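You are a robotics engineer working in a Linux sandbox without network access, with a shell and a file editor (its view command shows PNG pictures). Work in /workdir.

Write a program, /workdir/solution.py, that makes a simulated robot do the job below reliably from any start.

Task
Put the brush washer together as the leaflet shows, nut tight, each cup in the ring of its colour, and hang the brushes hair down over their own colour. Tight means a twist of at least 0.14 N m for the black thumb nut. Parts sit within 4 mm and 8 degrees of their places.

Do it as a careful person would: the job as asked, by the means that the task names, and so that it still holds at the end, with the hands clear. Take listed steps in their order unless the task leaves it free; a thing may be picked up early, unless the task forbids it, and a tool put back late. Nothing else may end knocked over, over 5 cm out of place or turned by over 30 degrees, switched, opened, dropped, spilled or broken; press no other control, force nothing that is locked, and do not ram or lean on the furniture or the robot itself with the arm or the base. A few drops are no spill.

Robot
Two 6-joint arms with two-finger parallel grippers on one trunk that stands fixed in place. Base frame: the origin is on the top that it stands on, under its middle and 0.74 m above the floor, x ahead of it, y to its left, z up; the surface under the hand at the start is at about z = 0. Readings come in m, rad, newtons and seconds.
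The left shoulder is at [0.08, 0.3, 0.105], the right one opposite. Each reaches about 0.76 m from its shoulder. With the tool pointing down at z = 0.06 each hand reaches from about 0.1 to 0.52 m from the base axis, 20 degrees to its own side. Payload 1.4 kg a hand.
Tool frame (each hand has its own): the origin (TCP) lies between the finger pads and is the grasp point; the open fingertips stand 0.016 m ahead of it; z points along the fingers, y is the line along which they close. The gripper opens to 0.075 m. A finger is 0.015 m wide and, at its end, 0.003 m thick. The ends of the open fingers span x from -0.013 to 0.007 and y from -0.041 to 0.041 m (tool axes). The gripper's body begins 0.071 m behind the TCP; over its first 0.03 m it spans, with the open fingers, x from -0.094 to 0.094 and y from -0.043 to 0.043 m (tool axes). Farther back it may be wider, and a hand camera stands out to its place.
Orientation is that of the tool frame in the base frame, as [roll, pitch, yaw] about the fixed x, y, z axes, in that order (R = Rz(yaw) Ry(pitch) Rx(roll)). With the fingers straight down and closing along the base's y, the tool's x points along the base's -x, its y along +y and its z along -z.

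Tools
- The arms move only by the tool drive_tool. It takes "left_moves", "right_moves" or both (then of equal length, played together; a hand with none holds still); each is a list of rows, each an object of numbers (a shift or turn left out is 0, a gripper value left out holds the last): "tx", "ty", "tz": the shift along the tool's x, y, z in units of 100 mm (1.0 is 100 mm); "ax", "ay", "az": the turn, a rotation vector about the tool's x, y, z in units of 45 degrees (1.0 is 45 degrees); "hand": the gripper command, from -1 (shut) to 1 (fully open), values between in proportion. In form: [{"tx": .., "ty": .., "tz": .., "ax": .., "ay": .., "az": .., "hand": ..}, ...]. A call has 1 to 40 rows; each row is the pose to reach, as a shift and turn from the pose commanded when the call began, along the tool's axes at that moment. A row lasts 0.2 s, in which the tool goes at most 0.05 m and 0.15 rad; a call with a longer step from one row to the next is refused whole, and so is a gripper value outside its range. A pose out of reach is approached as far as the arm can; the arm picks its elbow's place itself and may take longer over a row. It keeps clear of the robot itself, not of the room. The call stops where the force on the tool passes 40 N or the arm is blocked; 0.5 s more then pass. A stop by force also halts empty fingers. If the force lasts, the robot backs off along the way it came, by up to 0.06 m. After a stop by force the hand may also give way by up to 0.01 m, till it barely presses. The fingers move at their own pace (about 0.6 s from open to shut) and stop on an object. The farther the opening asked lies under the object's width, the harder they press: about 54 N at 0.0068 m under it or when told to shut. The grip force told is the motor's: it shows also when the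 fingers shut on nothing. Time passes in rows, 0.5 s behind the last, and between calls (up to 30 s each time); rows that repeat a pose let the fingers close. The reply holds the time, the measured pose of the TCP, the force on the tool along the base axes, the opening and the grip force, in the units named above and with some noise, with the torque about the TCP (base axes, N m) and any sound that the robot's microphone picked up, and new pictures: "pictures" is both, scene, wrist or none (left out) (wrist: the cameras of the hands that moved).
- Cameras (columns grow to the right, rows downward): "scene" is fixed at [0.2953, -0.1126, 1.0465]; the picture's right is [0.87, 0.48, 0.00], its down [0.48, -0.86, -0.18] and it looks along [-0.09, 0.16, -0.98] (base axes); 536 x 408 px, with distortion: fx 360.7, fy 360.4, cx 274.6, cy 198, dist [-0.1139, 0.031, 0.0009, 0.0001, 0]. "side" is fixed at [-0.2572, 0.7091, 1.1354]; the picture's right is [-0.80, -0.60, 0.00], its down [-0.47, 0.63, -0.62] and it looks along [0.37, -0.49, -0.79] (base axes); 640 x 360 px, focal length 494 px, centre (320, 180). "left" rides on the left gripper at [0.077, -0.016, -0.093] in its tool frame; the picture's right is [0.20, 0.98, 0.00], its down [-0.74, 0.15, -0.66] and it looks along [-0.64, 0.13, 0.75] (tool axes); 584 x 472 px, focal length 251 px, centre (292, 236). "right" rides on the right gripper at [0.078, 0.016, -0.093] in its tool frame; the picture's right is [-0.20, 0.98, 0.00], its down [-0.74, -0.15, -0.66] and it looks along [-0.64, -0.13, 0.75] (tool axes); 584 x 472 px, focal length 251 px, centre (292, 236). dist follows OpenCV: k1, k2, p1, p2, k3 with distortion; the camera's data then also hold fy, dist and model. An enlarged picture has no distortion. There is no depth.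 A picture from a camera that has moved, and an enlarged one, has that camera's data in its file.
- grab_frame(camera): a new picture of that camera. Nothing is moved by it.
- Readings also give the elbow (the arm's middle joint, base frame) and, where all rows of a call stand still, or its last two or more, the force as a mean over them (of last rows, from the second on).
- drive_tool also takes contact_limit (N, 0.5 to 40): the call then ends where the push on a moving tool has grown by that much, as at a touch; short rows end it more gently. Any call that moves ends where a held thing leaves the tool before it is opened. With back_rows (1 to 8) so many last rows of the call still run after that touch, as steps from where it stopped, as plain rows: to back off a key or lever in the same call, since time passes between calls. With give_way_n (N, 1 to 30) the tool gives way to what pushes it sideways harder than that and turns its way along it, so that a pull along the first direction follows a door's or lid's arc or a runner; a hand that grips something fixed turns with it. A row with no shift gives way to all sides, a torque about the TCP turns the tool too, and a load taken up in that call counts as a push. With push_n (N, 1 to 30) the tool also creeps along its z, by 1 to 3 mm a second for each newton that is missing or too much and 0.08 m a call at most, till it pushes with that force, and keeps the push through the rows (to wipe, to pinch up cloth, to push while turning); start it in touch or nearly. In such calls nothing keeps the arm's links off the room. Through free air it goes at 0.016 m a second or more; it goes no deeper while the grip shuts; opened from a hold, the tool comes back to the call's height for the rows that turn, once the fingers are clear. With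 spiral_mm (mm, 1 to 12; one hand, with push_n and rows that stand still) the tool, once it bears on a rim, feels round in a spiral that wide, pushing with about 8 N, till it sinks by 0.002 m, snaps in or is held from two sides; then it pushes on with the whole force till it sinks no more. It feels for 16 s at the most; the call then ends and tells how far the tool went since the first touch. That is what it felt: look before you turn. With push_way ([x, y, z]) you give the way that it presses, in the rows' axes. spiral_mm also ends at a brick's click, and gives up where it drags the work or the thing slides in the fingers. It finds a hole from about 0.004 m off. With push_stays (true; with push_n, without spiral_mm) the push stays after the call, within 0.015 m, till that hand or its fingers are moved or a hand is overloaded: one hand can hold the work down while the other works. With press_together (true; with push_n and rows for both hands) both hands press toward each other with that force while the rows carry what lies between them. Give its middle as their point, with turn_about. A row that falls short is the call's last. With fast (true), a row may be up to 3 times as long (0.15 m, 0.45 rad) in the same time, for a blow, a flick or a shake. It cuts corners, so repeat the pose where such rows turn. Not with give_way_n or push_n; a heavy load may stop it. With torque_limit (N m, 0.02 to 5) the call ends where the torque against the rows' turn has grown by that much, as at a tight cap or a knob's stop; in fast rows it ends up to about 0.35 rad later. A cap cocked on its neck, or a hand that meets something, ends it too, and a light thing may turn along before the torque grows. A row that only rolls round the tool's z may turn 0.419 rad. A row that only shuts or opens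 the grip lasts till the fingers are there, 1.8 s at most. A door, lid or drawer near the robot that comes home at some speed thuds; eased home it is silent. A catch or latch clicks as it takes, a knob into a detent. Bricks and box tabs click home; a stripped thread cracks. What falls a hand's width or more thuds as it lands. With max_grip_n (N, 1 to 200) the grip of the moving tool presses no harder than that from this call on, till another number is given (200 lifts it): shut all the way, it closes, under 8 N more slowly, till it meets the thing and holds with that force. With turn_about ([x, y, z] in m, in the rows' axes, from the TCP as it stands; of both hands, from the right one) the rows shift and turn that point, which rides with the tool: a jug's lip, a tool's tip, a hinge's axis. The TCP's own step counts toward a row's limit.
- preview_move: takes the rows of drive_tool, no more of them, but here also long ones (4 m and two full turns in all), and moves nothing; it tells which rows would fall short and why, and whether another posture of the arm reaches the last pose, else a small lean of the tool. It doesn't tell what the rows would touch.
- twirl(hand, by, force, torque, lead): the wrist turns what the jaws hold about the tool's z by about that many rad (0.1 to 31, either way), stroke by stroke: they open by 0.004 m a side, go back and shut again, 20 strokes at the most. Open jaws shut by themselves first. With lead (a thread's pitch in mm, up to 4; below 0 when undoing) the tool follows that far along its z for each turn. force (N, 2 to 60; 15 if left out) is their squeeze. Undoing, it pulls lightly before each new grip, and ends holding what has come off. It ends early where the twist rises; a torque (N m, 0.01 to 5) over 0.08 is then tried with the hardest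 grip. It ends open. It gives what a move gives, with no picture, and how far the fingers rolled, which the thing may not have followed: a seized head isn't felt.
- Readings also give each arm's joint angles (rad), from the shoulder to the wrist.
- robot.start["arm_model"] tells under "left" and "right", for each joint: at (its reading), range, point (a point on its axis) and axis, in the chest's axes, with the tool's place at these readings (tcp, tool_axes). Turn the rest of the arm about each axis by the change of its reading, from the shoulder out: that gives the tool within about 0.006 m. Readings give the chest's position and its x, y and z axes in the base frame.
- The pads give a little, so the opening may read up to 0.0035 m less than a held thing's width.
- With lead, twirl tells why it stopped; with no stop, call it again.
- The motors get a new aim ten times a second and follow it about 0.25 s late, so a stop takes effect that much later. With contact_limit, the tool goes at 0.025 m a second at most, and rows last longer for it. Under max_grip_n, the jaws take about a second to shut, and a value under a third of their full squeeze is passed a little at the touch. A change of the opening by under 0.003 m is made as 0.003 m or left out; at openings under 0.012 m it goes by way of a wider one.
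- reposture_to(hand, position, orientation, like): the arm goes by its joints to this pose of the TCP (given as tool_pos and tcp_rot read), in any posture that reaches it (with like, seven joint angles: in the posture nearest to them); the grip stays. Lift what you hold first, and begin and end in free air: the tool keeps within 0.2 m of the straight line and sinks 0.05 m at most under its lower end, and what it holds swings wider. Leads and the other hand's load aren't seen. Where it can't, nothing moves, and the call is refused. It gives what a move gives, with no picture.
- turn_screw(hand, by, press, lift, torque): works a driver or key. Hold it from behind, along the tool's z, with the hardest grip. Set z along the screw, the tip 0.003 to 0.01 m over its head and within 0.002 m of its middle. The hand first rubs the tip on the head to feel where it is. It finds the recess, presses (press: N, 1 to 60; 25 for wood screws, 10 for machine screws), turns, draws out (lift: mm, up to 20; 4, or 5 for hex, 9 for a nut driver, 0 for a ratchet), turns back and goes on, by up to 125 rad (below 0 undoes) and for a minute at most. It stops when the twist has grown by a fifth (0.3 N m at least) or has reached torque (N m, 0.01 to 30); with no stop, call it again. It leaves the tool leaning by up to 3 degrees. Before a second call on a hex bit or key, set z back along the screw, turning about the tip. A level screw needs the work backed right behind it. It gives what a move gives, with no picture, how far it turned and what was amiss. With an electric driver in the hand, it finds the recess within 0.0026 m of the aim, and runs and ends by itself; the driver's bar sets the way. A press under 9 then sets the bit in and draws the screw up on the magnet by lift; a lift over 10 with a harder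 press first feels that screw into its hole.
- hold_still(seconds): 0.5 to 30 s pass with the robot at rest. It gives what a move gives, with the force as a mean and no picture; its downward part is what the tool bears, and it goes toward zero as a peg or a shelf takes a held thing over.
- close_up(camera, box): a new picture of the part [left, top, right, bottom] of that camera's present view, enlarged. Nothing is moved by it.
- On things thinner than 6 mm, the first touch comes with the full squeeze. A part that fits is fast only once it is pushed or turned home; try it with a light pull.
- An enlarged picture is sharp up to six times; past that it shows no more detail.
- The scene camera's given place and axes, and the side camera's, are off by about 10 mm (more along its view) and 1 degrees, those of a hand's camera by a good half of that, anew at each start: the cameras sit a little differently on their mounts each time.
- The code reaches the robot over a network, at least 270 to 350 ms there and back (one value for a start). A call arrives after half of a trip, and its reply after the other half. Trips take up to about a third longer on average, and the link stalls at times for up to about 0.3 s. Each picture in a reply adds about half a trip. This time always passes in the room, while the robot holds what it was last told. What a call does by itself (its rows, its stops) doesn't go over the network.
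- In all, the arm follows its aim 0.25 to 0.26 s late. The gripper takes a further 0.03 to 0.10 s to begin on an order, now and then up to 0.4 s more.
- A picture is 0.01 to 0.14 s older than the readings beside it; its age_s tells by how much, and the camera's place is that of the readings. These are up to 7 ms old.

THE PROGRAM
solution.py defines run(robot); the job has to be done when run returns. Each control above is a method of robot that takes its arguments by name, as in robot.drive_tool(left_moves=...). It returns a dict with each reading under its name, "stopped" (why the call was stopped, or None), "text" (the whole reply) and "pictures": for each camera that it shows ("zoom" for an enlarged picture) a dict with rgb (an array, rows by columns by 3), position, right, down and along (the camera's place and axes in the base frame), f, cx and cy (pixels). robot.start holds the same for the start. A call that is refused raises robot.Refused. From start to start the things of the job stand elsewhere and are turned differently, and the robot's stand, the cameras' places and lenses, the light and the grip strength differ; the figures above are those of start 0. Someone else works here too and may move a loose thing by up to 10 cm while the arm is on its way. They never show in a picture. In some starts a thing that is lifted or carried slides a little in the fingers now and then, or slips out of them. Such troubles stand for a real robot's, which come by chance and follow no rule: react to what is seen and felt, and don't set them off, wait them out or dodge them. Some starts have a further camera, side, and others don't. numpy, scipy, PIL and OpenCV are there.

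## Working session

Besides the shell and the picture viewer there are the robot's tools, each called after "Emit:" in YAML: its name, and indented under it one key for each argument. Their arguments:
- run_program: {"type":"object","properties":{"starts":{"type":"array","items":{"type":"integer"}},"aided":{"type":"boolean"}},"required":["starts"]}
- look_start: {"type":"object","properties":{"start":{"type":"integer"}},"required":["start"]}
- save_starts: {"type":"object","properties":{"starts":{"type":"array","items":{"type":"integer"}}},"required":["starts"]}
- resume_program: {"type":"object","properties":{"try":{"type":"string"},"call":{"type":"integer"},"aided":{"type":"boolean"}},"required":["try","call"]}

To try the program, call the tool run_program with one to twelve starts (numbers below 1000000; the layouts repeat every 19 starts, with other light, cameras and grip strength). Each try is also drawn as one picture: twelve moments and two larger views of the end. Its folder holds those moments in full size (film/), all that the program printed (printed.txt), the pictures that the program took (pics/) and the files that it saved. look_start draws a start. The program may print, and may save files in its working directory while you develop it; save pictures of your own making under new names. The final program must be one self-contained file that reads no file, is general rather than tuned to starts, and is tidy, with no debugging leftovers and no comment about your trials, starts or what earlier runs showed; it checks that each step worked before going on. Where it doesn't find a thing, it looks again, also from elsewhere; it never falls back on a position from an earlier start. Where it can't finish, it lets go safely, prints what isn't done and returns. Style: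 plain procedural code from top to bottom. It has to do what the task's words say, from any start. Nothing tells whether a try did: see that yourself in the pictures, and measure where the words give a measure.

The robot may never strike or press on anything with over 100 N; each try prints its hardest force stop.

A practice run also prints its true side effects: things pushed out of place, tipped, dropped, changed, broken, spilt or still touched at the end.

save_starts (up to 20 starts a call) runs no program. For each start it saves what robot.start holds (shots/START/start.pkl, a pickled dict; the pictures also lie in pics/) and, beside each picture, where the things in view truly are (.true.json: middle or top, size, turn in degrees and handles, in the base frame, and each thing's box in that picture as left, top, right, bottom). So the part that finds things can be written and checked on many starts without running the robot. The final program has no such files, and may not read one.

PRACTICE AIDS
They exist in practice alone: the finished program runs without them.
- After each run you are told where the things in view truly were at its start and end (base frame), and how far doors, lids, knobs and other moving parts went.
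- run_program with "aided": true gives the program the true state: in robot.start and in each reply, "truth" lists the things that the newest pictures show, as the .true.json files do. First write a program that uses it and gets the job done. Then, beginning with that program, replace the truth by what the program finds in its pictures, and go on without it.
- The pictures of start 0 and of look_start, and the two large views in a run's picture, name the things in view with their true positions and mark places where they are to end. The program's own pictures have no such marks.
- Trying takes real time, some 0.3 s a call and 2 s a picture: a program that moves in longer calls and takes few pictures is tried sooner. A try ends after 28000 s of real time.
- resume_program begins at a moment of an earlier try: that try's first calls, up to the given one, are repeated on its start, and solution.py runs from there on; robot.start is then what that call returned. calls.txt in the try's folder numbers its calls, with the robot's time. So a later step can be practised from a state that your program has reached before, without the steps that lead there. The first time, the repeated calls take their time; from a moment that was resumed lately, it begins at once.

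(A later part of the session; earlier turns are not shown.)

Emit:
run_program:
  starts: [112,113,114,115,116,117,118,119,120,121,122,123]
  aided: true

```text
start 112: the program ran to its end; ended at 1393 s after 585 calls; force stops 0; side effects: none; picture: runs/032_start112/film.png
truly, at the start (base frame, m): brush washer base middle [0.341, 0.095, 0.018], turned -85.0 degrees; blue rinsing cup middle [0.388, -0.063, 0.023], turned -76.0 degrees; rinsing grid middle [0.163, -0.177, 0.027], turned 151.0 degrees; blue ringed brush middle [0.293, 0.304, 0.022], turned -91.0 degrees; blue ringed brush middle [0.294, 0.397, 0.022], turned -91.0 degrees; red rinsing cup middle [0.479, -0.061, 0.023], turned -65.0 degrees; rinsing grid middle [0.233, -0.087, 0.027], turned -31.0 degrees; red ringed brush middle [0.292, 0.242, 0.022], turned -91.0 degrees; red ringed brush middle [0.293, 0.366, 0.022], turned -91.0 degrees; yellow rinsing cup middle [0.15, 0.002, 0.023], turned 61.0 degrees; rinsing grid middle [0.326, -0.147, 0.027], turned -165.0 degrees; yellow ringed brush middle [0.292, 0.273, 0.022], turned -91.0 degrees; yellow ringed brush middle [0.293, 0.335, 0.022], turned -91.0 degrees; hexagonal post middle [0.471, 0.16, 0.008], turned 86.0 degrees; three-armed hanger middle [0.525, 0.36, 0.01], turned -33.0 degrees; black thumb nut middle [0.486, -0.184, 0.008], turned -162.0 degrees
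truly, at the end (base frame, m): brush washer base middle [0.341, 0.095, 0.018], turned -85.0 degrees; blue rinsing cup middle [0.393, 0.1, 0.035], turned -71.0 degrees; rinsing grid middle [0.318, 0.047, 0.043], turned 112.0 degrees; blue ringed brush middle [0.392, 0.115, 0.129], turned 4.0 degrees; blue ringed brush middle [0.394, 0.084, 0.129], turned 116.0 degrees; red rinsing cup middle [0.312, 0.137, 0.035], turned 1.0 degrees; rinsing grid middle [0.393, 0.099, 0.043], turned -26.0 degrees; red ringed brush middle [0.324, 0.147, 0.129], turned 7.0 degrees; red ringed brush middle [0.3, 0.129, 0.129], turned 100.0 degrees; yellow rinsing cup middle [0.319, 0.049, 0.035], turned -68.0 degrees; rinsing grid middle [0.313, 0.136, 0.043], turned 126.0 degrees; yellow ringed brush middle [0.332, 0.042, 0.129], turned 104.0 degrees; yellow ringed brush middle [0.306, 0.054, 0.129], turned 105.0 degrees; hexagonal post middle [0.341, 0.095, 0.075], turned 35.0 degrees; three-armed hanger middle [0.346, 0.095, 0.116], turned -85.0 degrees; black thumb nut middle [0.341, 0.095, 0.134], turned -131.0 degrees
Trying to fit in the grid for the red cup: the grid for the red cup is not where it was.
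All done.

start 113: the program ran to its end; ended at 1362 s after 559 calls; force stops 0; side effects: none; picture: runs/032_start113/film.png
truly, at the start (base frame, m): brush washer base middle [0.337, 0.199, 0.018], turned -88.0 degrees; blue rinsing cup middle [0.364, 0.013, 0.023], turned -172.0 degrees; rinsing grid middle [0.128, 0.044, 0.027], turned -117.0 degrees; blue ringed brush middle [0.205, 0.413, 0.022], turned -94.0 degrees; blue ringed brush middle [0.211, 0.505, 0.022], turned -94.0 degrees; red rinsing cup middle [0.485, 0.108, 0.023], turned 153.0 degrees; rinsing grid middle [0.26, -0.073, 0.027], turned -92.0 degrees; red ringed brush middle [0.2, 0.351, 0.022], turned -94.0 degrees; red ringed brush middle [0.209, 0.475, 0.022], turned -94.0 degrees; yellow rinsing cup middle [0.215, 0.042, 0.023], turned 8.0 degrees; rinsing grid middle [0.467, -0.023, 0.027], turned 163.0 degrees; yellow ringed brush middle [0.203, 0.382, 0.022], turned -94.0 degrees; yellow ringed brush middle [0.207, 0.444, 0.022], turned -94.0 degrees; hexagonal post middle [0.486, 0.23, 0.008], turned 70.0 degrees; three-armed hanger middle [0.446, 0.392, 0.01], turned 76.0 degrees; black thumb nut middle [0.191, 0.216, 0.008], turned 114.0 degrees
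truly, at the end (base frame, m): brush washer base middle [0.337, 0.199, 0.018], turned -88.0 degrees; blue rinsing cup middle [0.389, 0.201, 0.035], turned -35.0 degrees; rinsing grid middle [0.31, 0.243, 0.043], turned -69.0 degrees; blue ringed brush middle [0.388, 0.215, 0.129], turned 2.0 degrees; blue ringed brush middle [0.39, 0.186, 0.129], turned 22.0 degrees; red rinsing cup middle [0.31, 0.244, 0.035], turned 17.0 degrees; rinsing grid middle [0.39, 0.202, 0.043], turned 180.0 degrees; red ringed brush middle [0.322, 0.251, 0.129], turned 4.0 degrees; red ringed brush middle [0.297, 0.235, 0.129], turned 31.0 degrees; yellow rinsing cup middle [0.313, 0.153, 0.035], turned 100.0 degrees; rinsing grid middle [0.313, 0.154, 0.043], turned -105.0 degrees; yellow ringed brush middle [0.325, 0.146, 0.129], turned 112.0 degrees; yellow ringed brush middle [0.3, 0.161, 0.129], turned 112.0 degrees; hexagonal post middle [0.337, 0.199, 0.075], turned 32.0 degrees; three-armed hanger middle [0.335, 0.195, 0.116], turned 152.0 degrees; black thumb nut middle [0.337, 0.199, 0.134], turned 27.0 degrees
Trying to fit in the red cup: the fingers have not got the red cup.
Trying to fit in the red cup: the red cup is not where it was.
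Trying to fit in the first yellow brush: the fingers met something on their way down to the first yellow brush.
All done.

start 114: the program ran to its end; ended at 1287 s after 557 calls; force stops 0; side effects: none; picture: runs/032_start114/film.png
truly, at the start (base frame, m): brush washer base middle [0.306, 0.1, 0.018], turned -93.0 degrees; blue rinsing cup middle [0.41, -0.17, 0.023], turned 78.0 degrees; rinsing grid middle [0.192, -0.039, 0.027], turned -84.0 degrees; blue ringed brush middle [0.305, 0.317, 0.022], turned -83.0 degrees; blue ringed brush middle [0.293, 0.409, 0.022], turned -83.0 degrees; red rinsing cup middle [0.474, -0.075, 0.023], turned -148.0 degrees; rinsing grid middle [0.289, -0.131, 0.027], turned 5.0 degrees; red ringed brush middle [0.312, 0.255, 0.022], turned -83.0 degrees; red ringed brush middle [0.297, 0.378, 0.022], turned -83.0 degrees; yellow rinsing cup middle [0.153, -0.136, 0.023], turned 59.0 degrees; rinsing grid middle [0.487, -0.177, 0.027], turned 164.0 degrees; yellow ringed brush middle [0.308, 0.286, 0.022], turned -83.0 degrees; yellow ringed brush middle [0.301, 0.348, 0.022], turned -83.0 degrees; hexagonal post middle [0.447, 0.224, 0.008], turned 84.0 degrees; three-armed hanger middle [0.501, 0.397, 0.01], turned -130.0 degrees; black thumb nut middle [0.144, 0.182, 0.008], turned -5.0 degrees
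truly, at the end (base frame, m): brush washer base middle [0.306, 0.1, 0.018], turned -94.0 degrees; blue rinsing cup middle [0.357, 0.097, 0.035], turned 76.0 degrees; rinsing grid middle [0.358, 0.098, 0.043], turned -131.0 degrees; blue ringed brush middle [0.358, 0.112, 0.129], turned -5.0 degrees; blue ringed brush middle [0.357, 0.081, 0.129], turned 105.0 degrees; red rinsing cup middle [0.282, 0.146, 0.035], turned -121.0 degrees; rinsing grid middle [0.282, 0.145, 0.043], turned -13.0 degrees; red ringed brush middle [0.297, 0.153, 0.129], turned -2.0 degrees; red ringed brush middle [0.269, 0.14, 0.129], turned 92.0 degrees; yellow rinsing cup middle [0.277, 0.056, 0.035], turned 41.0 degrees; rinsing grid middle [0.276, 0.058, 0.043], turned 176.0 degrees; yellow ringed brush middle [0.263, 0.066, 0.129], turned 96.0 degrees; yellow ringed brush middle [0.288, 0.049, 0.129], turned 94.0 degrees; hexagonal post middle [0.306, 0.1, 0.075], turned -94.0 degrees; three-armed hanger middle [0.303, 0.096, 0.116], turned 146.0 degrees; black thumb nut middle [0.306, 0.1, 0.134], turned 50.0 degrees
All done.

start 115: the program ran to its end; ended at 1381 s after 585 calls; force stops 0; side effects: none; picture: runs/032_start115/film.png
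truly, at the start (base frame, m): brush washer base middle [0.29, 0.099, 0.018], turned -94.0 degrees; blue rinsing cup middle [0.316, -0.062, 0.023], turned -96.0 degrees; rinsing grid middle [0.104, -0.088, 0.027], turned -24.0 degrees; blue ringed brush middle [0.309, 0.304, 0.022], turned -99.0 degrees; blue ringed brush middle [0.323, 0.396, 0.022], turned -99.0 degrees; red rinsing cup middle [0.393, -0.068, 0.023], turned -90.0 degrees; rinsing grid middle [0.232, -0.087, 0.027], turned 57.0 degrees; red ringed brush middle [0.299, 0.243, 0.022], turned -99.0 degrees; red ringed brush middle [0.318, 0.366, 0.022], turned -99.0 degrees; yellow rinsing cup middle [0.102, 0.072, 0.023], turned -96.0 degrees; rinsing grid middle [0.4, -0.187, 0.027], turned -147.0 degrees; yellow ringed brush middle [0.304, 0.274, 0.022], turned -99.0 degrees; yellow ringed brush middle [0.313, 0.335, 0.022], turned -99.0 degrees; hexagonal post middle [0.427, 0.115, 0.008], turned 91.0 degrees; three-armed hanger middle [0.503, 0.334, 0.01], turned 95.0 degrees; black thumb nut middle [0.444, 0.009, 0.008], turned -129.0 degrees
truly, at the end (base frame, m): brush washer base middle [0.29, 0.099, 0.018], turned -94.0 degrees; blue rinsing cup middle [0.342, 0.096, 0.035], turned -180.0 degrees; rinsing grid middle [0.261, 0.055, 0.043], turned 62.0 degrees; blue ringed brush middle [0.34, 0.081, 0.129], turned -4.0 degrees; blue ringed brush middle [0.343, 0.111, 0.129], turned -1.0 degrees; red rinsing cup middle [0.266, 0.146, 0.035], turned -35.0 degrees; rinsing grid middle [0.266, 0.145, 0.043], turned 113.0 degrees; red ringed brush middle [0.28, 0.153, 0.129], turned -8.0 degrees; red ringed brush middle [0.254, 0.139, 0.129], turned -3.0 degrees; yellow rinsing cup middle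 [0.261, 0.056, 0.035], turned -73.0 degrees; rinsing grid middle [0.342, 0.097, 0.043], turned -106.0 degrees; yellow ringed brush middle [0.274, 0.048, 0.129], turned 95.0 degrees; yellow ringed brush middle [0.249, 0.064, 0.129], turned 87.0 degrees; hexagonal post middle [0.29, 0.099, 0.075], turned -94.0 degrees; three-armed hanger middle [0.288, 0.104, 0.116], turned 27.0 degrees; black thumb nut middle [0.29, 0.099, 0.134], turned 136.0 degrees
Trying to fit in the blue cup: the blue cup has slipped out of the fingers.
Trying to fit in the red cup: the red cup is not where it was.
All done.

start 116: the program ran to its end; ended at 1430 s after 617 calls; force stops 0; side effects: none; picture: runs/032_start116/film.png
truly, at the start (base frame, m): brush washer base middle [0.331, 0.112, 0.018], turned -91.0 degrees; blue rinsing cup middle [0.09, 0.039, 0.023], turned -96.0 degrees; rinsing grid middle [0.208, -0.177, 0.027], turned 0.0 degrees; blue ringed brush middle [0.215, 0.317, 0.022], turned -89.0 degrees; blue ringed brush middle [0.214, 0.41, 0.022], turned -89.0 degrees; red rinsing cup middle [0.391, -0.074, 0.023], turned -22.0 degrees; rinsing grid middle [0.283, -0.078, 0.027], turned -179.0 degrees; red ringed brush middle [0.216, 0.255, 0.022], turned -89.0 degrees; red ringed brush middle [0.214, 0.379, 0.022], turned -89.0 degrees; yellow rinsing cup middle [0.195, -0.034, 0.023], turned -111.0 degrees; rinsing grid middle [0.475, -0.129, 0.027], turned 77.0 degrees; yellow ringed brush middle [0.216, 0.286, 0.022], turned -89.0 degrees; yellow ringed brush middle [0.215, 0.348, 0.022], turned -89.0 degrees; hexagonal post middle [0.482, 0.143, 0.008], turned 99.0 degrees; three-armed hanger middle [0.522, 0.389, 0.01], turned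 167.0 degrees; black thumb nut middle [0.326, -0.145, 0.008], turned -120.0 degrees
truly, at the end (base frame, m): brush washer base middle [0.331, 0.112, 0.018], turned -91.0 degrees; blue rinsing cup middle [0.383, 0.111, 0.035], turned -84.0 degrees; rinsing grid middle [0.306, 0.067, 0.043], turned 58.0 degrees; blue ringed brush middle [0.384, 0.124, 0.129], turned -145.0 degrees; blue ringed brush middle [0.382, 0.095, 0.129], turned 117.0 degrees; red rinsing cup middle [0.305, 0.157, 0.035], turned 66.0 degrees; rinsing grid middle [0.306, 0.158, 0.043], turned 179.0 degrees; red ringed brush middle [0.294, 0.151, 0.129], turned 109.0 degrees; red ringed brush middle [0.32, 0.165, 0.129], turned -17.0 degrees; yellow rinsing cup middle [0.305, 0.067, 0.035], turned -83.0 degrees; rinsing grid middle [0.384, 0.112, 0.043], turned 153.0 degrees; yellow ringed brush middle [0.315, 0.061, 0.129], turned 147.0 degrees; yellow ringed brush middle [0.291, 0.076, 0.129], turned 69.0 degrees; hexagonal post middle [0.331, 0.111, 0.075], turned 29.0 degrees; three-armed hanger middle [0.329, 0.108, 0.116], turned 147.0 degrees; black thumb nut middle [0.331, 0.112, 0.134], turned -92.0 degrees
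Trying to fit in the grid for the blue cup: the grid for the blue cup is not where it was.
All done.

start 117: the program ran to its end; ended at 1235 s after 522 calls; force stops 0; side effects: none; picture: runs/032_start117/film.png
truly, at the start (base frame, m): brush washer base middle [0.325, 0.2, 0.018], turned -90.0 degrees; blue rinsing cup middle [0.335, 0.007, 0.023], turned -45.0 degrees; rinsing grid middle [0.196, -0.101, 0.027], turned 55.0 degrees; blue ringed brush middle [0.292, 0.417, 0.022], turned -104.0 degrees; blue ringed brush middle [0.314, 0.507, 0.022], turned -104.0 degrees; red rinsing cup middle [0.082, 0.076, 0.023], turned -160.0 degrees; rinsing grid middle [0.34, -0.088, 0.027], turned -90.0 degrees; red ringed brush middle [0.277, 0.357, 0.022], turned -104.0 degrees; red ringed brush middle [0.307, 0.477, 0.022], turned -104.0 degrees; yellow rinsing cup middle [0.171, 0.151, 0.023], turned -113.0 degrees; rinsing grid middle [0.429, 0.031, 0.027], turned 51.0 degrees; yellow ringed brush middle [0.285, 0.387, 0.022], turned -104.0 degrees; yellow ringed brush middle [0.3, 0.447, 0.022], turned -104.0 degrees; hexagonal post middle [0.453, 0.267, 0.008], turned 87.0 degrees; three-armed hanger middle [0.535, 0.46, 0.01], turned 9.0 degrees; black thumb nut middle [0.447, -0.098, 0.008], turned -37.0 degrees
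truly, at the end (base frame, m): brush washer base middle [0.325, 0.2, 0.018], turned -90.0 degrees; blue rinsing cup middle [0.377, 0.199, 0.035], turned 90.0 degrees; rinsing grid middle [0.376, 0.199, 0.043], turned 85.0 degrees; blue ringed brush middle [0.377, 0.215, 0.129], turned 30.0 degrees; blue ringed brush middle [0.377, 0.186, 0.129], turned 31.0 degrees; red rinsing cup middle [0.299, 0.245, 0.035], turned 151.0 degrees; rinsing grid middle [0.3, 0.245, 0.043], turned -89.0 degrees; red ringed brush middle [0.312, 0.252, 0.129], turned 31.0 degrees; red ringed brush middle [0.287, 0.237, 0.129], turned 61.0 degrees; yellow rinsing cup middle [0.298, 0.154, 0.035], turned 35.0 degrees; rinsing grid middle [0.298, 0.156, 0.043], turned 170.0 degrees; yellow ringed brush middle [0.312, 0.147, 0.129], turned 122.0 degrees; yellow ringed brush middle [0.287, 0.162, 0.129], turned 109.0 degrees; hexagonal post middle [0.325, 0.2, 0.075], turned 31.0 degrees; three-armed hanger middle [0.33, 0.2, 0.116], turned -90.0 degrees; black thumb nut middle [0.325, 0.2, 0.134], turned -52.0 degrees
All done.

start 118: the program ran to its end; ended at 1431 s after 619 calls; force stops 0; side effects: none; picture: runs/032_start118/film.png
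truly, at the start (base frame, m): brush washer base middle [0.281, 0.055, 0.018], turned -95.0 degrees; blue rinsing cup middle [0.113, 0.013, 0.023], turned 81.0 degrees; rinsing grid middle [0.436, -0.271, 0.027], turned -43.0 degrees; blue ringed brush middle [0.232, 0.265, 0.022], turned -79.0 degrees; blue ringed brush middle [0.213, 0.356, 0.022], turned -79.0 degrees; red rinsing cup middle [0.369, -0.177, 0.023], turned -93.0 degrees; rinsing grid middle [0.281, -0.134, 0.027], turned 133.0 degrees; red ringed brush middle [0.244, 0.204, 0.022], turned -79.0 degrees; red ringed brush middle [0.22, 0.326, 0.022], turned -79.0 degrees; yellow rinsing cup middle [0.074, -0.085, 0.023], turned 157.0 degrees; rinsing grid middle [0.141, -0.232, 0.027], turned -61.0 degrees; yellow ringed brush middle [0.238, 0.234, 0.022], turned -79.0 degrees; yellow ringed brush middle [0.226, 0.295, 0.022], turned -79.0 degrees; hexagonal post middle [0.423, 0.063, 0.008], turned 102.0 degrees; three-armed hanger middle [0.442, 0.334, 0.01], turned -67.0 degrees; black thumb nut middle [0.455, -0.132, 0.008], turned 108.0 degrees
truly, at the end (base frame, m): brush washer base middle [0.255, -0.014, 0.018], turned -96.0 degrees; blue rinsing cup middle [0.306, -0.019, 0.035], turned -164.0 degrees; rinsing grid middle [0.225, -0.055, 0.043], turned -19.0 degrees; blue ringed brush middle [0.306, -0.033, 0.129], turned -7.0 degrees; blue ringed brush middle [0.308, -0.003, 0.129], turned 28.0 degrees; red rinsing cup middle [0.235, 0.033, 0.035], turned 143.0 degrees; rinsing grid middle [0.305, -0.019, 0.043], turned 112.0 degrees; red ringed brush middle [0.22, 0.027, 0.129], turned 55.0 degrees; red ringed brush middle [0.246, 0.041, 0.129], turned 86.0 degrees; yellow rinsing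 cup middle [0.226, -0.055, 0.035], turned -178.0 degrees; rinsing grid middle [0.235, 0.032, 0.043], turned -96.0 degrees; yellow ringed brush middle [0.214, -0.048, 0.129], turned 85.0 degrees; yellow ringed brush middle [0.238, -0.065, 0.129], turned 126.0 degrees; hexagonal post middle [0.255, -0.013, 0.075], turned 85.0 degrees; three-armed hanger middle [0.253, -0.017, 0.116], turned 145.0 degrees; black thumb nut middle [0.255, -0.013, 0.134], turned -167.0 degrees
Trying to calibrate the left arm: the base is not where it was.
All done.

start 119: the program ran to its end; ended at 1357 s after 577 calls; force stops 0; side effects: none; picture: runs/032_start119/film.png
truly, at the start (base frame, m): brush washer base middle [0.279, 0.049, 0.018], turned -96.0 degrees; blue rinsing cup middle [0.197, -0.138, 0.023], turned -21.0 degrees; rinsing grid middle [0.133, 0.013, 0.027], turned -16.0 degrees; blue ringed brush middle [0.22, 0.253, 0.022], turned -96.0 degrees; blue ringed brush middle [0.229, 0.346, 0.022], turned -96.0 degrees; red rinsing cup middle [0.373, -0.11, 0.023], turned 16.0 degrees; rinsing grid middle [0.289, -0.116, 0.027], turned 122.0 degrees; red ringed brush middle [0.214, 0.191, 0.022], turned -96.0 degrees; red ringed brush middle [0.226, 0.315, 0.022], turned -96.0 degrees; yellow rinsing cup middle [0.126, 0.11, 0.023], turned 113.0 degrees; rinsing grid middle [0.423, -0.205, 0.027], turned 41.0 degrees; yellow ringed brush middle [0.217, 0.222, 0.022], turned -96.0 degrees; yellow ringed brush middle [0.223, 0.284, 0.022], turned -96.0 degrees; hexagonal post middle [0.43, 0.1, 0.008], turned 101.0 degrees; three-armed hanger middle [0.471, 0.343, 0.01], turned 63.0 degrees; black thumb nut middle [0.515, 0.214, 0.008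], turned -105.0 degrees
truly, at the end (base frame, m): brush washer base middle [0.279, 0.049, 0.018], turned -96.0 degrees; blue rinsing cup middle [0.33, 0.043, 0.035], turned -147.0 degrees; rinsing grid middle [0.329, 0.043, 0.043], turned -82.0 degrees; blue ringed brush middle [0.332, 0.058, 0.129], turned 23.0 degrees; blue ringed brush middle [0.328, 0.028, 0.129], turned -50.0 degrees; red rinsing cup middle [0.258, 0.097, 0.035], turned -170.0 degrees; rinsing grid middle [0.257, 0.097, 0.043], turned 130.0 degrees; red ringed brush middle [0.272, 0.103, 0.129], turned -7.0 degrees; red ringed brush middle [0.245, 0.091, 0.129], turned 51.0 degrees; yellow rinsing cup middle [0.248, 0.007, 0.035], turned -133.0 degrees; rinsing grid middle [0.248, 0.008, 0.043], turned 139.0 degrees; yellow ringed brush middle [0.259, -0.002, 0.129], turned -135.0 degrees; yellow ringed brush middle [0.236, 0.017, 0.129], turned 135.0 degrees; hexagonal post middle [0.278, 0.049, 0.075], turned 83.0 degrees; three-armed hanger middle [0.277, 0.053, 0.116], turned 23.0 degrees; black thumb nut middle [0.278, 0.049, 0.134], turned -173.0 degrees
Trying to fit in the first yellow brush: the first yellow brush is not where it was.
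All done.

start 120: the program ran to its end; ended at 1370 s after 601 calls; force stops 0; side effects: none; picture: runs/032_start120/film.png
truly, at the start (base frame, m): brush washer base middle [0.337, 0.105, 0.018], turned -85.0 degrees; blue rinsing cup middle [0.322, -0.047, 0.023], turned -116.0 degrees; rinsing grid middle [0.105, 0.032, 0.027], turned -34.0 degrees; blue ringed brush middle [0.298, 0.318, 0.022], turned -94.0 degrees; blue ringed brush middle [0.304, 0.411, 0.022], turned -94.0 degrees; red rinsing cup middle [0.458, -0.11, 0.023], turned 139.0 degrees; rinsing grid middle [0.304, -0.16, 0.027], turned 120.0 degrees; red ringed brush middle [0.294, 0.256, 0.022], turned -94.0 degrees; red ringed brush middle [0.302, 0.38, 0.022], turned -94.0 degrees; yellow rinsing cup middle [0.189, 0.075, 0.023], turned 82.0 degrees; rinsing grid middle [0.184, -0.063, 0.027], turned -26.0 degrees; yellow ringed brush middle [0.296, 0.287, 0.022], turned -94.0 degrees; yellow ringed brush middle [0.3, 0.349, 0.022], turned -94.0 degrees; hexagonal post middle [0.469, 0.121, 0.008], turned 92.0 degrees; three-armed hanger middle [0.571, 0.338, 0.01], turned -51.0 degrees; black thumb nut middle [0.392, -0.037, 0.008], turned 67.0 degrees
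truly, at the end (base frame, m): brush washer base middle [0.337, 0.105, 0.018], turned -85.0 degrees; blue rinsing cup middle [0.389, 0.109, 0.035], turned 39.0 degrees; rinsing grid middle [0.309, 0.147, 0.043], turned -60.0 degrees; blue ringed brush middle [0.39, 0.094, 0.129], turned 0.0 degrees; blue ringed brush middle [0.389, 0.124, 0.129], turned 5.0 degrees; red rinsing cup middle [0.307, 0.148, 0.035], turned 129.0 degrees; rinsing grid middle [0.314, 0.059, 0.043], turned 95.0 degrees; red ringed brush middle [0.321, 0.156, 0.129], turned 4.0 degrees; red ringed brush middle [0.295, 0.139, 0.129], turned 103.0 degrees; yellow rinsing cup middle [0.314, 0.058, 0.035], turned -139.0 degrees; rinsing grid middle [0.39, 0.109, 0.043], turned -111.0 degrees; yellow ringed brush middle [0.328, 0.051, 0.129], turned 103.0 degrees; yellow ringed brush middle [0.302, 0.065, 0.129], turned 104.0 degrees; hexagonal post middle [0.337, 0.105, 0.075], turned 35.0 degrees; three-armed hanger middle [0.342, 0.105, 0.116], turned -86.0 degrees; black thumb nut middle [0.337, 0.105, 0.134], turned -5.0 degrees
All done.

start 121: the program ran to its end; ended at 1346 s after 558 calls; force stops 0; side effects: none; picture: runs/032_start121/film.png
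truly, at the start (base frame, m): brush washer base middle [0.326, 0.193, 0.018], turned -87.0 degrees; blue rinsing cup middle [0.176, 0.102, 0.023], turned 146.0 degrees; rinsing grid middle [0.267, -0.066, 0.027], turned 8.0 degrees; blue ringed brush middle [0.212, 0.407, 0.022], turned -76.0 degrees; blue ringed brush middle [0.19, 0.497, 0.022], turned -76.0 degrees; red rinsing cup middle [0.355, 0.047, 0.023], turned 70.0 degrees; rinsing grid middle [0.369, -0.07, 0.027], turned 97.0 degrees; red ringed brush middle [0.227, 0.347, 0.022], turned -76.0 degrees; red ringed brush middle [0.198, 0.467, 0.022], turned -76.0 degrees; yellow rinsing cup middle [0.179, 0.0, 0.023], turned 94.0 degrees; rinsing grid middle [0.473, -0.061, 0.027], turned -87.0 degrees; yellow ringed brush middle [0.22, 0.377, 0.022], turned -76.0 degrees; yellow ringed brush middle [0.205, 0.437, 0.022], turned -76.0 degrees; hexagonal post middle [0.479, 0.222, 0.008], turned 112.0 degrees; three-armed hanger middle [0.6, 0.482, 0.01], turned -35.0 degrees; black thumb nut middle [0.467, 0.045, 0.008], turned -11.0 degrees
truly, at the end (base frame, m): brush washer base middle [0.326, 0.193, 0.018], turned -87.0 degrees; blue rinsing cup middle [0.377, 0.195, 0.035], turned 163.0 degrees; rinsing grid middle [0.301, 0.147, 0.043], turned 70.0 degrees; blue ringed brush middle [0.378, 0.18, 0.129], turned -25.0 degrees; blue ringed brush middle [0.376, 0.21, 0.129], turned 33.0 degrees; red rinsing cup middle [0.297, 0.237, 0.035], turned 58.0 degrees; rinsing grid middle [0.378, 0.196, 0.043], turned 24.0 degrees; red ringed brush middle [0.31, 0.245, 0.129], turned 150.0 degrees; red ringed brush middle [0.285, 0.228, 0.129], turned 25.0 degrees; yellow rinsing cup middle [0.302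, 0.147, 0.035], turned -23.0 degrees; rinsing grid middle [0.297, 0.236, 0.043], turned -98.0 degrees; yellow ringed brush middle [0.314, 0.14, 0.129], turned 83.0 degrees; yellow ringed brush middle [0.288, 0.154, 0.129], turned 111.0 degrees; hexagonal post middle [0.325, 0.193, 0.075], turned 33.0 degrees; three-armed hanger middle [0.33, 0.193, 0.116], turned -88.0 degrees; black thumb nut middle [0.325, 0.193, 0.134], turned -85.0 degrees
All done.

start 122: the program ran to its end; ended at 1348 s after 599 calls; force stops 0; side effects: none; picture: runs/032_start122/film.png
truly, at the start (base frame, m): brush washer base middle [0.325, 0.05, 0.018], turned -90.0 degrees; blue rinsing cup middle [0.096, 0.042, 0.023], turned -110.0 degrees; rinsing grid middle [0.176, -0.123, 0.027], turned -83.0 degrees; blue ringed brush middle [0.265, 0.267, 0.022], turned -99.0 degrees; blue ringed brush middle [0.28, 0.359, 0.022], turned -99.0 degrees; red rinsing cup middle [0.419, -0.163, 0.023], turned 177.0 degrees; rinsing grid middle [0.463, -0.066, 0.027], turned -154.0 degrees; red ringed brush middle [0.255, 0.206, 0.022], turned -99.0 degrees; red ringed brush middle [0.275, 0.328, 0.022], turned -99.0 degrees; yellow rinsing cup middle [0.326, -0.217, 0.023], turned 58.0 degrees; rinsing grid middle [0.461, -0.25, 0.027], turned 85.0 degrees; yellow ringed brush middle [0.26, 0.236, 0.022], turned -99.0 degrees; yellow ringed brush middle [0.27, 0.298, 0.022], turned -99.0 degrees; hexagonal post middle [0.49, 0.136, 0.008], turned 107.0 degrees; three-armed hanger middle [0.579, 0.31, 0.01], turned -97.0 degrees; black thumb nut middle [0.184, -0.011, 0.008], turned 109.0 degrees
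truly, at the end (base frame, m): brush washer base middle [0.325, 0.05, 0.018], turned -90.0 degrees; blue rinsing cup middle [0.376, 0.05, 0.035], turned 71.0 degrees; rinsing grid middle [0.299, 0.005, 0.043], turned -83.0 degrees; blue ringed brush middle [0.377, 0.064, 0.129], turned -2.0 degrees; blue ringed brush middle [0.377, 0.035, 0.129], turned -16.0 degrees; red rinsing cup middle [0.299, 0.095, 0.035], turned -154.0 degrees; rinsing grid middle [0.299, 0.096, 0.043], turned -122.0 degrees; red ringed brush middle [0.287, 0.088, 0.129], turned 98.0 degrees; red ringed brush middle [0.313, 0.103, 0.129], turned -14.0 degrees; yellow rinsing cup middle [0.3, 0.005, 0.035], turned 163.0 degrees; rinsing grid middle [0.377, 0.051, 0.043], turned 160.0 degrees; yellow ringed brush middle [0.286, 0.014, 0.129], turned 99.0 degrees; yellow ringed brush middle [0.311, -0.002, 0.129], turned 139.0 degrees; hexagonal post middle [0.325, 0.05, 0.075], turned 30.0 degrees; three-armed hanger middle [0.33, 0.05, 0.116], turned -91.0 degrees; black thumb nut middle [0.325, 0.05, 0.134], turned -11.0 degrees
All done.

start 123: the program ran to its end; ended at 1339 s after 582 calls; force stops 0; side effects: none; picture: runs/032_start123/film.png
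truly, at the start (base frame, m): brush washer base middle [0.299, 0.055, 0.018], turned -94.0 degrees; blue rinsing cup middle [0.167, -0.201, 0.023], turned 113.0 degrees; rinsing grid middle [0.281, -0.157, 0.027], turned 64.0 degrees; blue ringed brush middle [0.353, 0.251, 0.022], turned -89.0 degrees; blue ringed brush middle [0.352, 0.344, 0.022], turned -89.0 degrees; red rinsing cup middle [0.388, -0.176, 0.023], turned -9.0 degrees; rinsing grid middle [0.106, -0.027, 0.027], turned 97.0 degrees; red ringed brush middle [0.354, 0.189, 0.022], turned -89.0 degrees; red ringed brush middle [0.352, 0.313, 0.022], turned -89.0 degrees; yellow rinsing cup middle [0.461, -0.283, 0.023], turned -68.0 degrees; rinsing grid middle [0.364, -0.093, 0.027], turned -3.0 degrees; yellow ringed brush middle [0.354, 0.22, 0.022], turned -89.0 degrees; yellow ringed brush middle [0.353, 0.282, 0.022], turned -89.0 degrees; hexagonal post middle [0.455, 0.038, 0.008], turned 96.0 degrees; three-armed hanger middle [0.581, 0.315, 0.01], turned 77.0 degrees; black thumb nut middle [0.453, -0.096, 0.008], turned -153.0 degrees
truly, at the end (base frame, m): brush washer base middle [0.299, 0.055, 0.018], turned -94.0 degrees; blue rinsing cup middle [0.351, 0.051, 0.035], turned -53.0 degrees; rinsing grid middle [0.351, 0.051, 0.043], turned 137.0 degrees; blue ringed brush middle [0.352, 0.065, 0.129], turned -6.0 degrees; blue ringed brush middle [0.349, 0.035, 0.129], turned -19.0 degrees; red rinsing cup middle [0.275, 0.101, 0.035], turned -115.0 degrees; rinsing grid middle [0.269, 0.012, 0.043], turned -156.0 degrees; red ringed brush middle [0.263, 0.096, 0.129], turned 86.0 degrees; red ringed brush middle [0.291, 0.108, 0.129], turned -5.0 degrees; yellow rinsing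 cup middle [0.27, 0.012, 0.035], turned -83.0 degrees; rinsing grid middle [0.275, 0.102, 0.043], turned -49.0 degrees; yellow ringed brush middle [0.256, 0.022, 0.129], turned 96.0 degrees; yellow ringed brush middle [0.28, 0.004, 0.129], turned 92.0 degrees; hexagonal post middle [0.299, 0.054, 0.075], turned 26.0 degrees; three-armed hanger middle [0.297, 0.059, 0.116], turned 24.0 degrees; black thumb nut middle [0.299, 0.054, 0.134], turned -135.0 degrees
Trying to fit in the grid for the red cup: the left arm was stopped on its way: the arm fell short.
All done.
```

View /workdir/runs/032_start118/film.png

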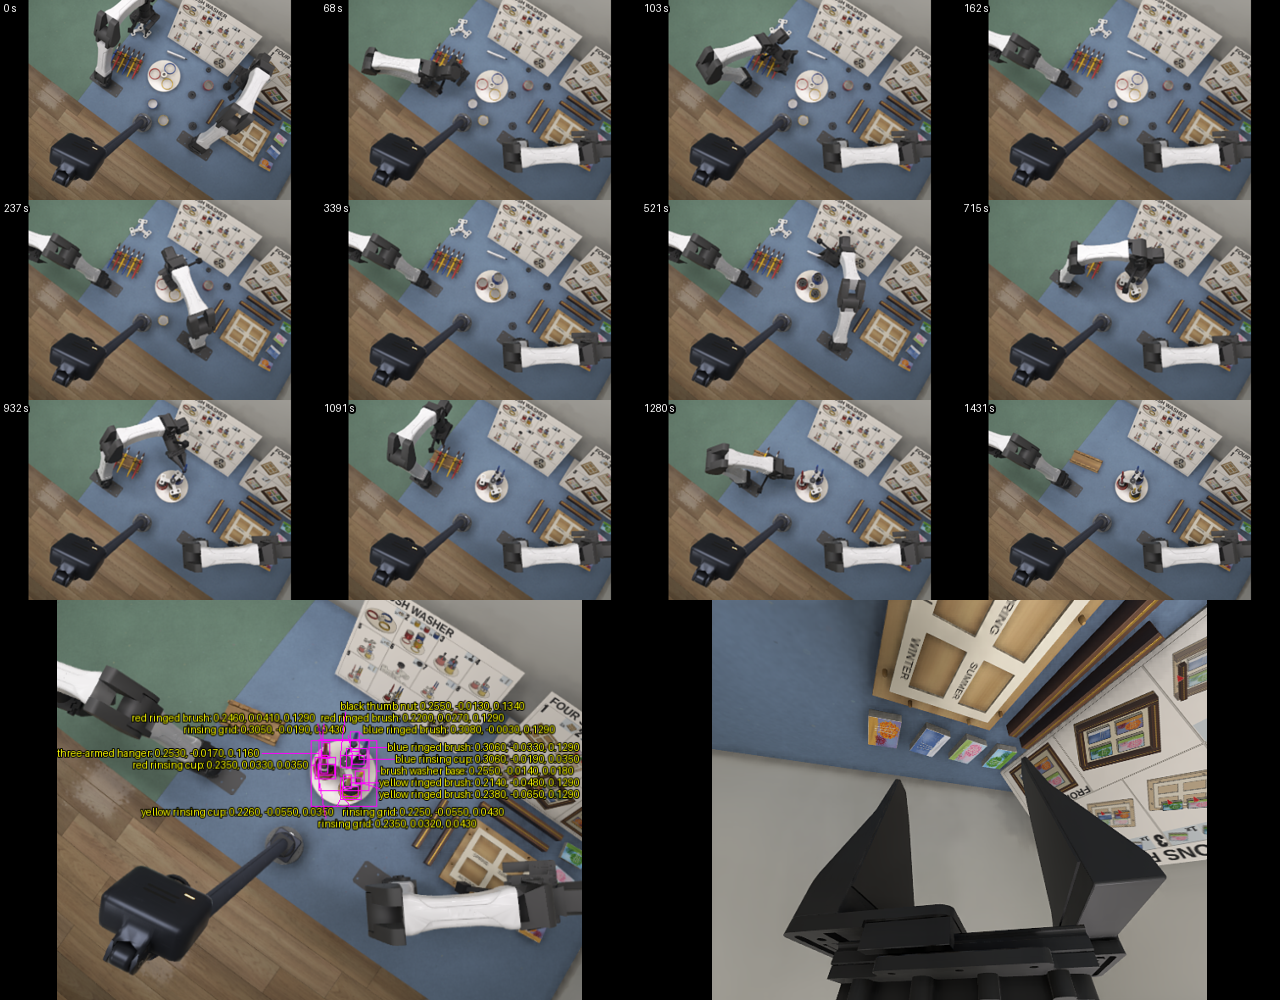

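```bash
cd /workdir; grep -n -B7 -A4 "have not got\|met something" runs/032_start113/log.txt | cut -c1-210; grep -n -B5 -A3 "was stopped" runs/032_start123/log.txt | cut -c1-330; grep -h "  stop " runs/032_*/log.txt | grep -v torque | cut -c1-200 | head -20; grep -c blocked runs/032_*/log.txt
```

```text
36-[65 170s cpu38] seen base 0.91 moved [-0.6 -1.4  0.4] [-0.1 -0.2 -0.2] err[ 0.6 -0.3  0.1] tilt0
37-[66 170s cpu38] watched 0.79 [ 0.   0.6  0.6  0.   0.6 -0.1]
38-[66 170s cpu38] checked blue cup 2 0.76 [-0.3  0.1  0.1  0.5] rel[-0.2 -0.5 -0.3] tilt0
39-[66 170s cpu38] MARK fit in the red cup
40-[66 170s cpu38] route right 10 2
41-[69 183s cpu39] seen red cup 0.89 moved [ 0.3 -0.8  1.4] [ 0.1 -0.2  0. ] err[ 0.3 -1.8  0.9] tilt0
42-[74 196s cpu39] gripped red cup left 0.30 [ 2.8 -3.9  4.   0.5  0.2 -0. ] tilt/lean [-24.1  -0.1]
43:[76 200s cpu39] TROUBLE red cup the fingers have not got the red cup
44-[76 200s cpu39] MARK fit in the red cup
45-[79 204s cpu40] TROUBLE red cup the red cup is not where it was
46-[79 204s cpu40] MARK fit in the red cup
47-[81 208s cpu44] seen red cup 0.96 moved [0. 0. 0.] [-0.  0. -0.] err[ 0.9 -1.  -0.4] tilt0
--
342-[472 1124s cpu112] seen base 0.72 moved [2.  3.7 0.5] [-0.   0.   0.3] err[ 1.1  1.  -4.8] tilt0
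343-[473 1124s cpu112] watched 0.81 [ 2.8 -1.3  2.   0.6 -0.8 -0.9]
344-[473 1124s cpu112] checked second red brush 2 0.79 [-2.8 -2.  -0.8  2.1] rel[ 0.3 -0.4  2.6] tilt3
345-[473 1124s cpu112] MARK fit in the first yellow brush
346-[474 1132s cpu113] route left 52 2
347-[476 1141s cpu113] seen first yellow brush 0.93 moved [ 9.8 -5.7 -7.3] [-0.5 -0.3 -0. ] err[10.  -2.  -8.2] tilt90
348-[478 1143s cpu113] seen first yellow brush 0.90 moved [-1.4  0.8  1.7] [-0.1  0.1  0. ] err[ 8.7 -1.  -6.6] tilt90
349:[487 1158s cpu113] TROUBLE first yellow brush the fingers met something on their way down to the first yellow brush
350-[487 1158s cpu113] MARK fit in the first yellow brush
351-[488 1159s cpu114] route left 6 2
352-[490 1162s cpu114] seen first yellow brush 1.00 moved [-5.9  1.8  3.6] [-0.3  0.1  0. ] err[ 0.8  1.  -3.5] tilt90
353-[493 1168s cpu114] gripped first yellow brush left 9.30 [ 0.8  0.7  0.9 -0.2  0.3 -0. ] tilt/lean [-0.3  0. ]
120-[159 346s cpu53] watcher 0 0.00
121-[159 346s cpu53] watcher 1 0.69
122-[159 346s cpu53] route left 3 2
123-[160 354s cpu53]   stop left None F [-1.3  0.4  0.8] lag [-2767.8  -314.4   110.7 -1410.5  -170.5  3477.7] ['left hand out of reach, approached as far as the arm can: row 33 (row 33: joint 4 at its end (1 is at the shoulder); short by 0.007 m and 0.017 rad)']
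124-[161 356s cpu53]   stop left None F [ 0.4 -1.4 -0.1] lag [ -570.4   822.   -481.6 -1329.8    24.   2350.1] ['left hand out of reach, approached as far as the arm can: row 3 (row 3: joint 4 at its end (1 is at the shoulder); short by 0.016 m and 0.14 rad)']
125:[161 356s cpu53] TROUBLE grid for the red cup the left arm was stopped on its way: the arm fell short
126-[161 356s cpu53] MARK fit in the grid for the red cup
127-[163 365s cpu53] route right 0 2
128-[165 374s cpu54] seen base 0.91 moved [0. 0. 0.] [ 0. -0.  0.] err[-5.3 -1.9 -0. ] tilt0
[54 148s cpu36]   stop left stopped in row 11 (left hand): the held thing left the tool; the commanded pose is now the measured one F [-0.2  1.  -0.9] lag [  99.3 -103.6  259.6 -313.8 -127.8   50.3] [
[435 1009s cpu99]   stop left None F [-5.1  3.8 -3. ] lag [-3.9  9.4 -1.7 61.8  6.   2.7] []
[551 1282s cpu141]   stop left None F [ 0.5 -1.   0.2] lag [ 14.9 -14.1  33.3 -36.   17.3  21.7] ["left hand out of reach, approached as far as the arm can: row 8 (row 8: the arm would meet the robot'
[573 1341s cpu130]   stop right None F [ 0.8 -0.2  1.9] lag [  5.8   6.8   5.7 -84.2  -7.3 -16.2] []
[160 354s cpu53]   stop left None F [-1.3  0.4  0.8] lag [-2767.8  -314.4   110.7 -1410.5  -170.5  3477.7] ['left hand out of reach, approached as far as the arm can: row 33 (row 33: joint 4 at its en
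[161 356s cpu53]   stop left None F [ 0.4 -1.4 -0.1] lag [ -570.4   822.   -481.6 -1329.8    24.   2350.1] ['left hand out of reach, approached as far as the arm can: row 3 (row 3: joint 4 at its end 
runs/032_start112/log.txt:0
runs/032_start113/log.txt:1
runs/032_start114/log.txt:1
runs/032_start115/log.txt:4
runs/032_start116/log.txt:0
runs/032_start117/log.txt:0
runs/032_start118/log.txt:3
runs/032_start119/log.txt:3
runs/032_start120/log.txt:2
runs/032_start121/log.txt:0
runs/032_start122/log.txt:1
runs/032_start123/log.txt:0
```

```bash
cd /workdir; cat dev/rp.py | head -20; python3 dev/rp.py 032_start123 158 166 left | cut -c1-260; grep -n -A22 "^160 drive" runs/032_start123/replies.txt | cut -c1-260 | head -50; sed -n 126,140p runs/032_start123/log.txt | cut -c1-200
```

```text
import sys,re
run,a,b,hand=sys.argv[1],int(sys.argv[2]),int(sys.argv[3]),sys.argv[4]
t=open(f'/workdir/runs/{run}/replies.txt').read()
for m in re.finditer(r'^(\d+) (\w+) (\{.*?\}) \n(.*?)(?=^\d+ \w+ \{|\Z)',t,re.S|re.M):
    n=int(m[1])
    if a<=n<=b and m[2] not in('close_up','grab_frame'):
        g=lambda k:(re.search(k+r': (.*)',m[4]) or [0,''])[1]
        extra=[l[:200] for l in m[4].split('\n') if re.search('reach|stopped|sound',l)]
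        print(n,m[3][:40],g(hand+'_tool_pos'),g(hand+'_ft_force'),g(hand+'_width'),g(hand+'_finger_force'),*extra)
158 {'right_moves': 20} [-0.0257, 0.5951, 0.1728] [1.5, -1.2, -0.1] 0.0749 0.1
160 {'left_moves': 36} [0.16, 0.2571, 0.2609] [-1.3, 0.4, 0.8] 0.0749 0.1 left hand out of reach, approached as far as the arm can: row 33 (row 33: joint 4 at its end (1 is at the shoulder); short by 0.007 m and 0.017 rad)
161 {'left_moves': 23} [0.141, 0.2745, 0.2554] [0.4, -1.4, -0.1] 0.0749 0.1 left hand out of reach, approached as far as the arm can: row 3 (row 3: joint 4 at its end (1 is at the shoulder); short by 0.016 m and 0.14 rad)
162 {'hand': 'left', 'position': [-0.0445453 [-0.0462, 0.4488, 0.229] [0.6, 1.4, 1.2] 0.0749 0.1
163 {'left_moves': 26} [-0.0261, 0.5988, 0.1744] [0.1, -0.9, -0.6] 0.0749 0.1
164 {'right_moves': 39} [-0.026, 0.599, 0.1745] [0.2, -1.9, 0.4] 0.0749 0.0
166 {'right_moves': 40} [-0.026, 0.5993, 0.1746] [-1.2, -0.8, -1.1] 0.0749 0.1
2051:160 drive_tool {'left_moves': 36} 
2052- clock: 354.4
2053-left_tool_pos: [0.16, 0.2571, 0.2609]
2054-left_tcp_rot: [2.547, 0.733, 1.729]
2055-left_ft_force: [-1.3, 0.4, 0.8]
2056-left_moment: [0.03, 0.04, 0.02]
2057-left_width: 0.0749
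2058-left_finger_force: 0.1
2059-left_joint angles: [0.698, -1.056, 0.0, 1.93, 1.361, 1.63, -0.51]
2060-left_elbow: [-0.1011, 0.435, 0.235]
2061-left hand out of reach, approached as far as the arm can: row 33 (row 33: joint 4 at its end (1 is at the shoulder); short by 0.007 m and 0.017 rad)
2062-right_tool_pos: [0.2614, 0.1135, 0.1386]
2063-right_tcp_rot: [3.093, 0.443, -2.902]
2064-right_ft_force: [1.0, 2.7, 0.7]
2065-right_moment: [0.05, 0.03, 0.0]
2066-right_width: 0.0108
2067-right_finger_force: 46.0
2068-right_joint angles: [1.161, 0.578, 0.0, 1.028, 1.22, 1.888, 0.86]
2069-right_elbow: [0.125, -0.149, 0.3259]
2070-left joints allow a turn about the tool's z of: [0.0, 0.0]
2071-chest position: [-0.0, 0.0001, 0.1051]
2072-chest axes: [[1.0, 0.0, 0.0], [0.0, 1.0, 0.0], [0.0, 0.0, 1.0]]
2073-161 drive_tool {'left_moves': 23} 
[161 356s cpu53] MARK fit in the grid for the red cup
[163 365s cpu53] route right 0 2
[165 374s cpu54] seen base 0.91 moved [0. 0. 0.] [ 0. -0.  0.] err[-5.3 -1.9 -0. ] tilt0
[165 374s cpu54] MARK holding grid for the red cup
[165 374s cpu54] route right 2 2
[168 386s cpu54] seen base 0.80 moved [ 3.7  3.4 -0.6] [-0.4  0.   2.1] err[-1.6  1.6 -0.6] tilt0
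[168 386s cpu54] watcher 1 0.49
[170 394s cpu55] watched 0.61 [-6.4 -4.1 -0.  -1.2 -0.  -1.7]
[171 394s cpu55] held grid for the red cup 3 0.81 [-0.9 -0.1  0.4  0.1 -0.7  0. ] rel[ 0.1 -0.5  1.9] tilt2 mytilt 2.25
[171 394s cpu55] over grid for the red cup [ -5.8  -0.3 -17.3   1.   -2.   -0.3]
[175 399s cpu55] seen base 0.80 moved [ 0.4 -0.8  0.4] [-0.1  0.2 -0.2] err[-1.2  0.9 -0.2] tilt0
[176 399s cpu56] watched 0.58 [-6.5 -5.  -0.9 -1.2 -0.2 -1.8]
[177 399s cpu57] held grid for the red cup 3 0.72 [-0.  -0.  -0.   0.1  0.3  0. ] rel[0.5 0.  1.6] tilt2 mytilt 0.38
[177 399s cpu57] over grid for the red cup [-0.   1.2 -1.7  0.3  0.2 -0.2]
[180 407s cpu57] lowered grid for the red cup [0.4 0.8 0.8] [0.8 2.1 3.6]
```

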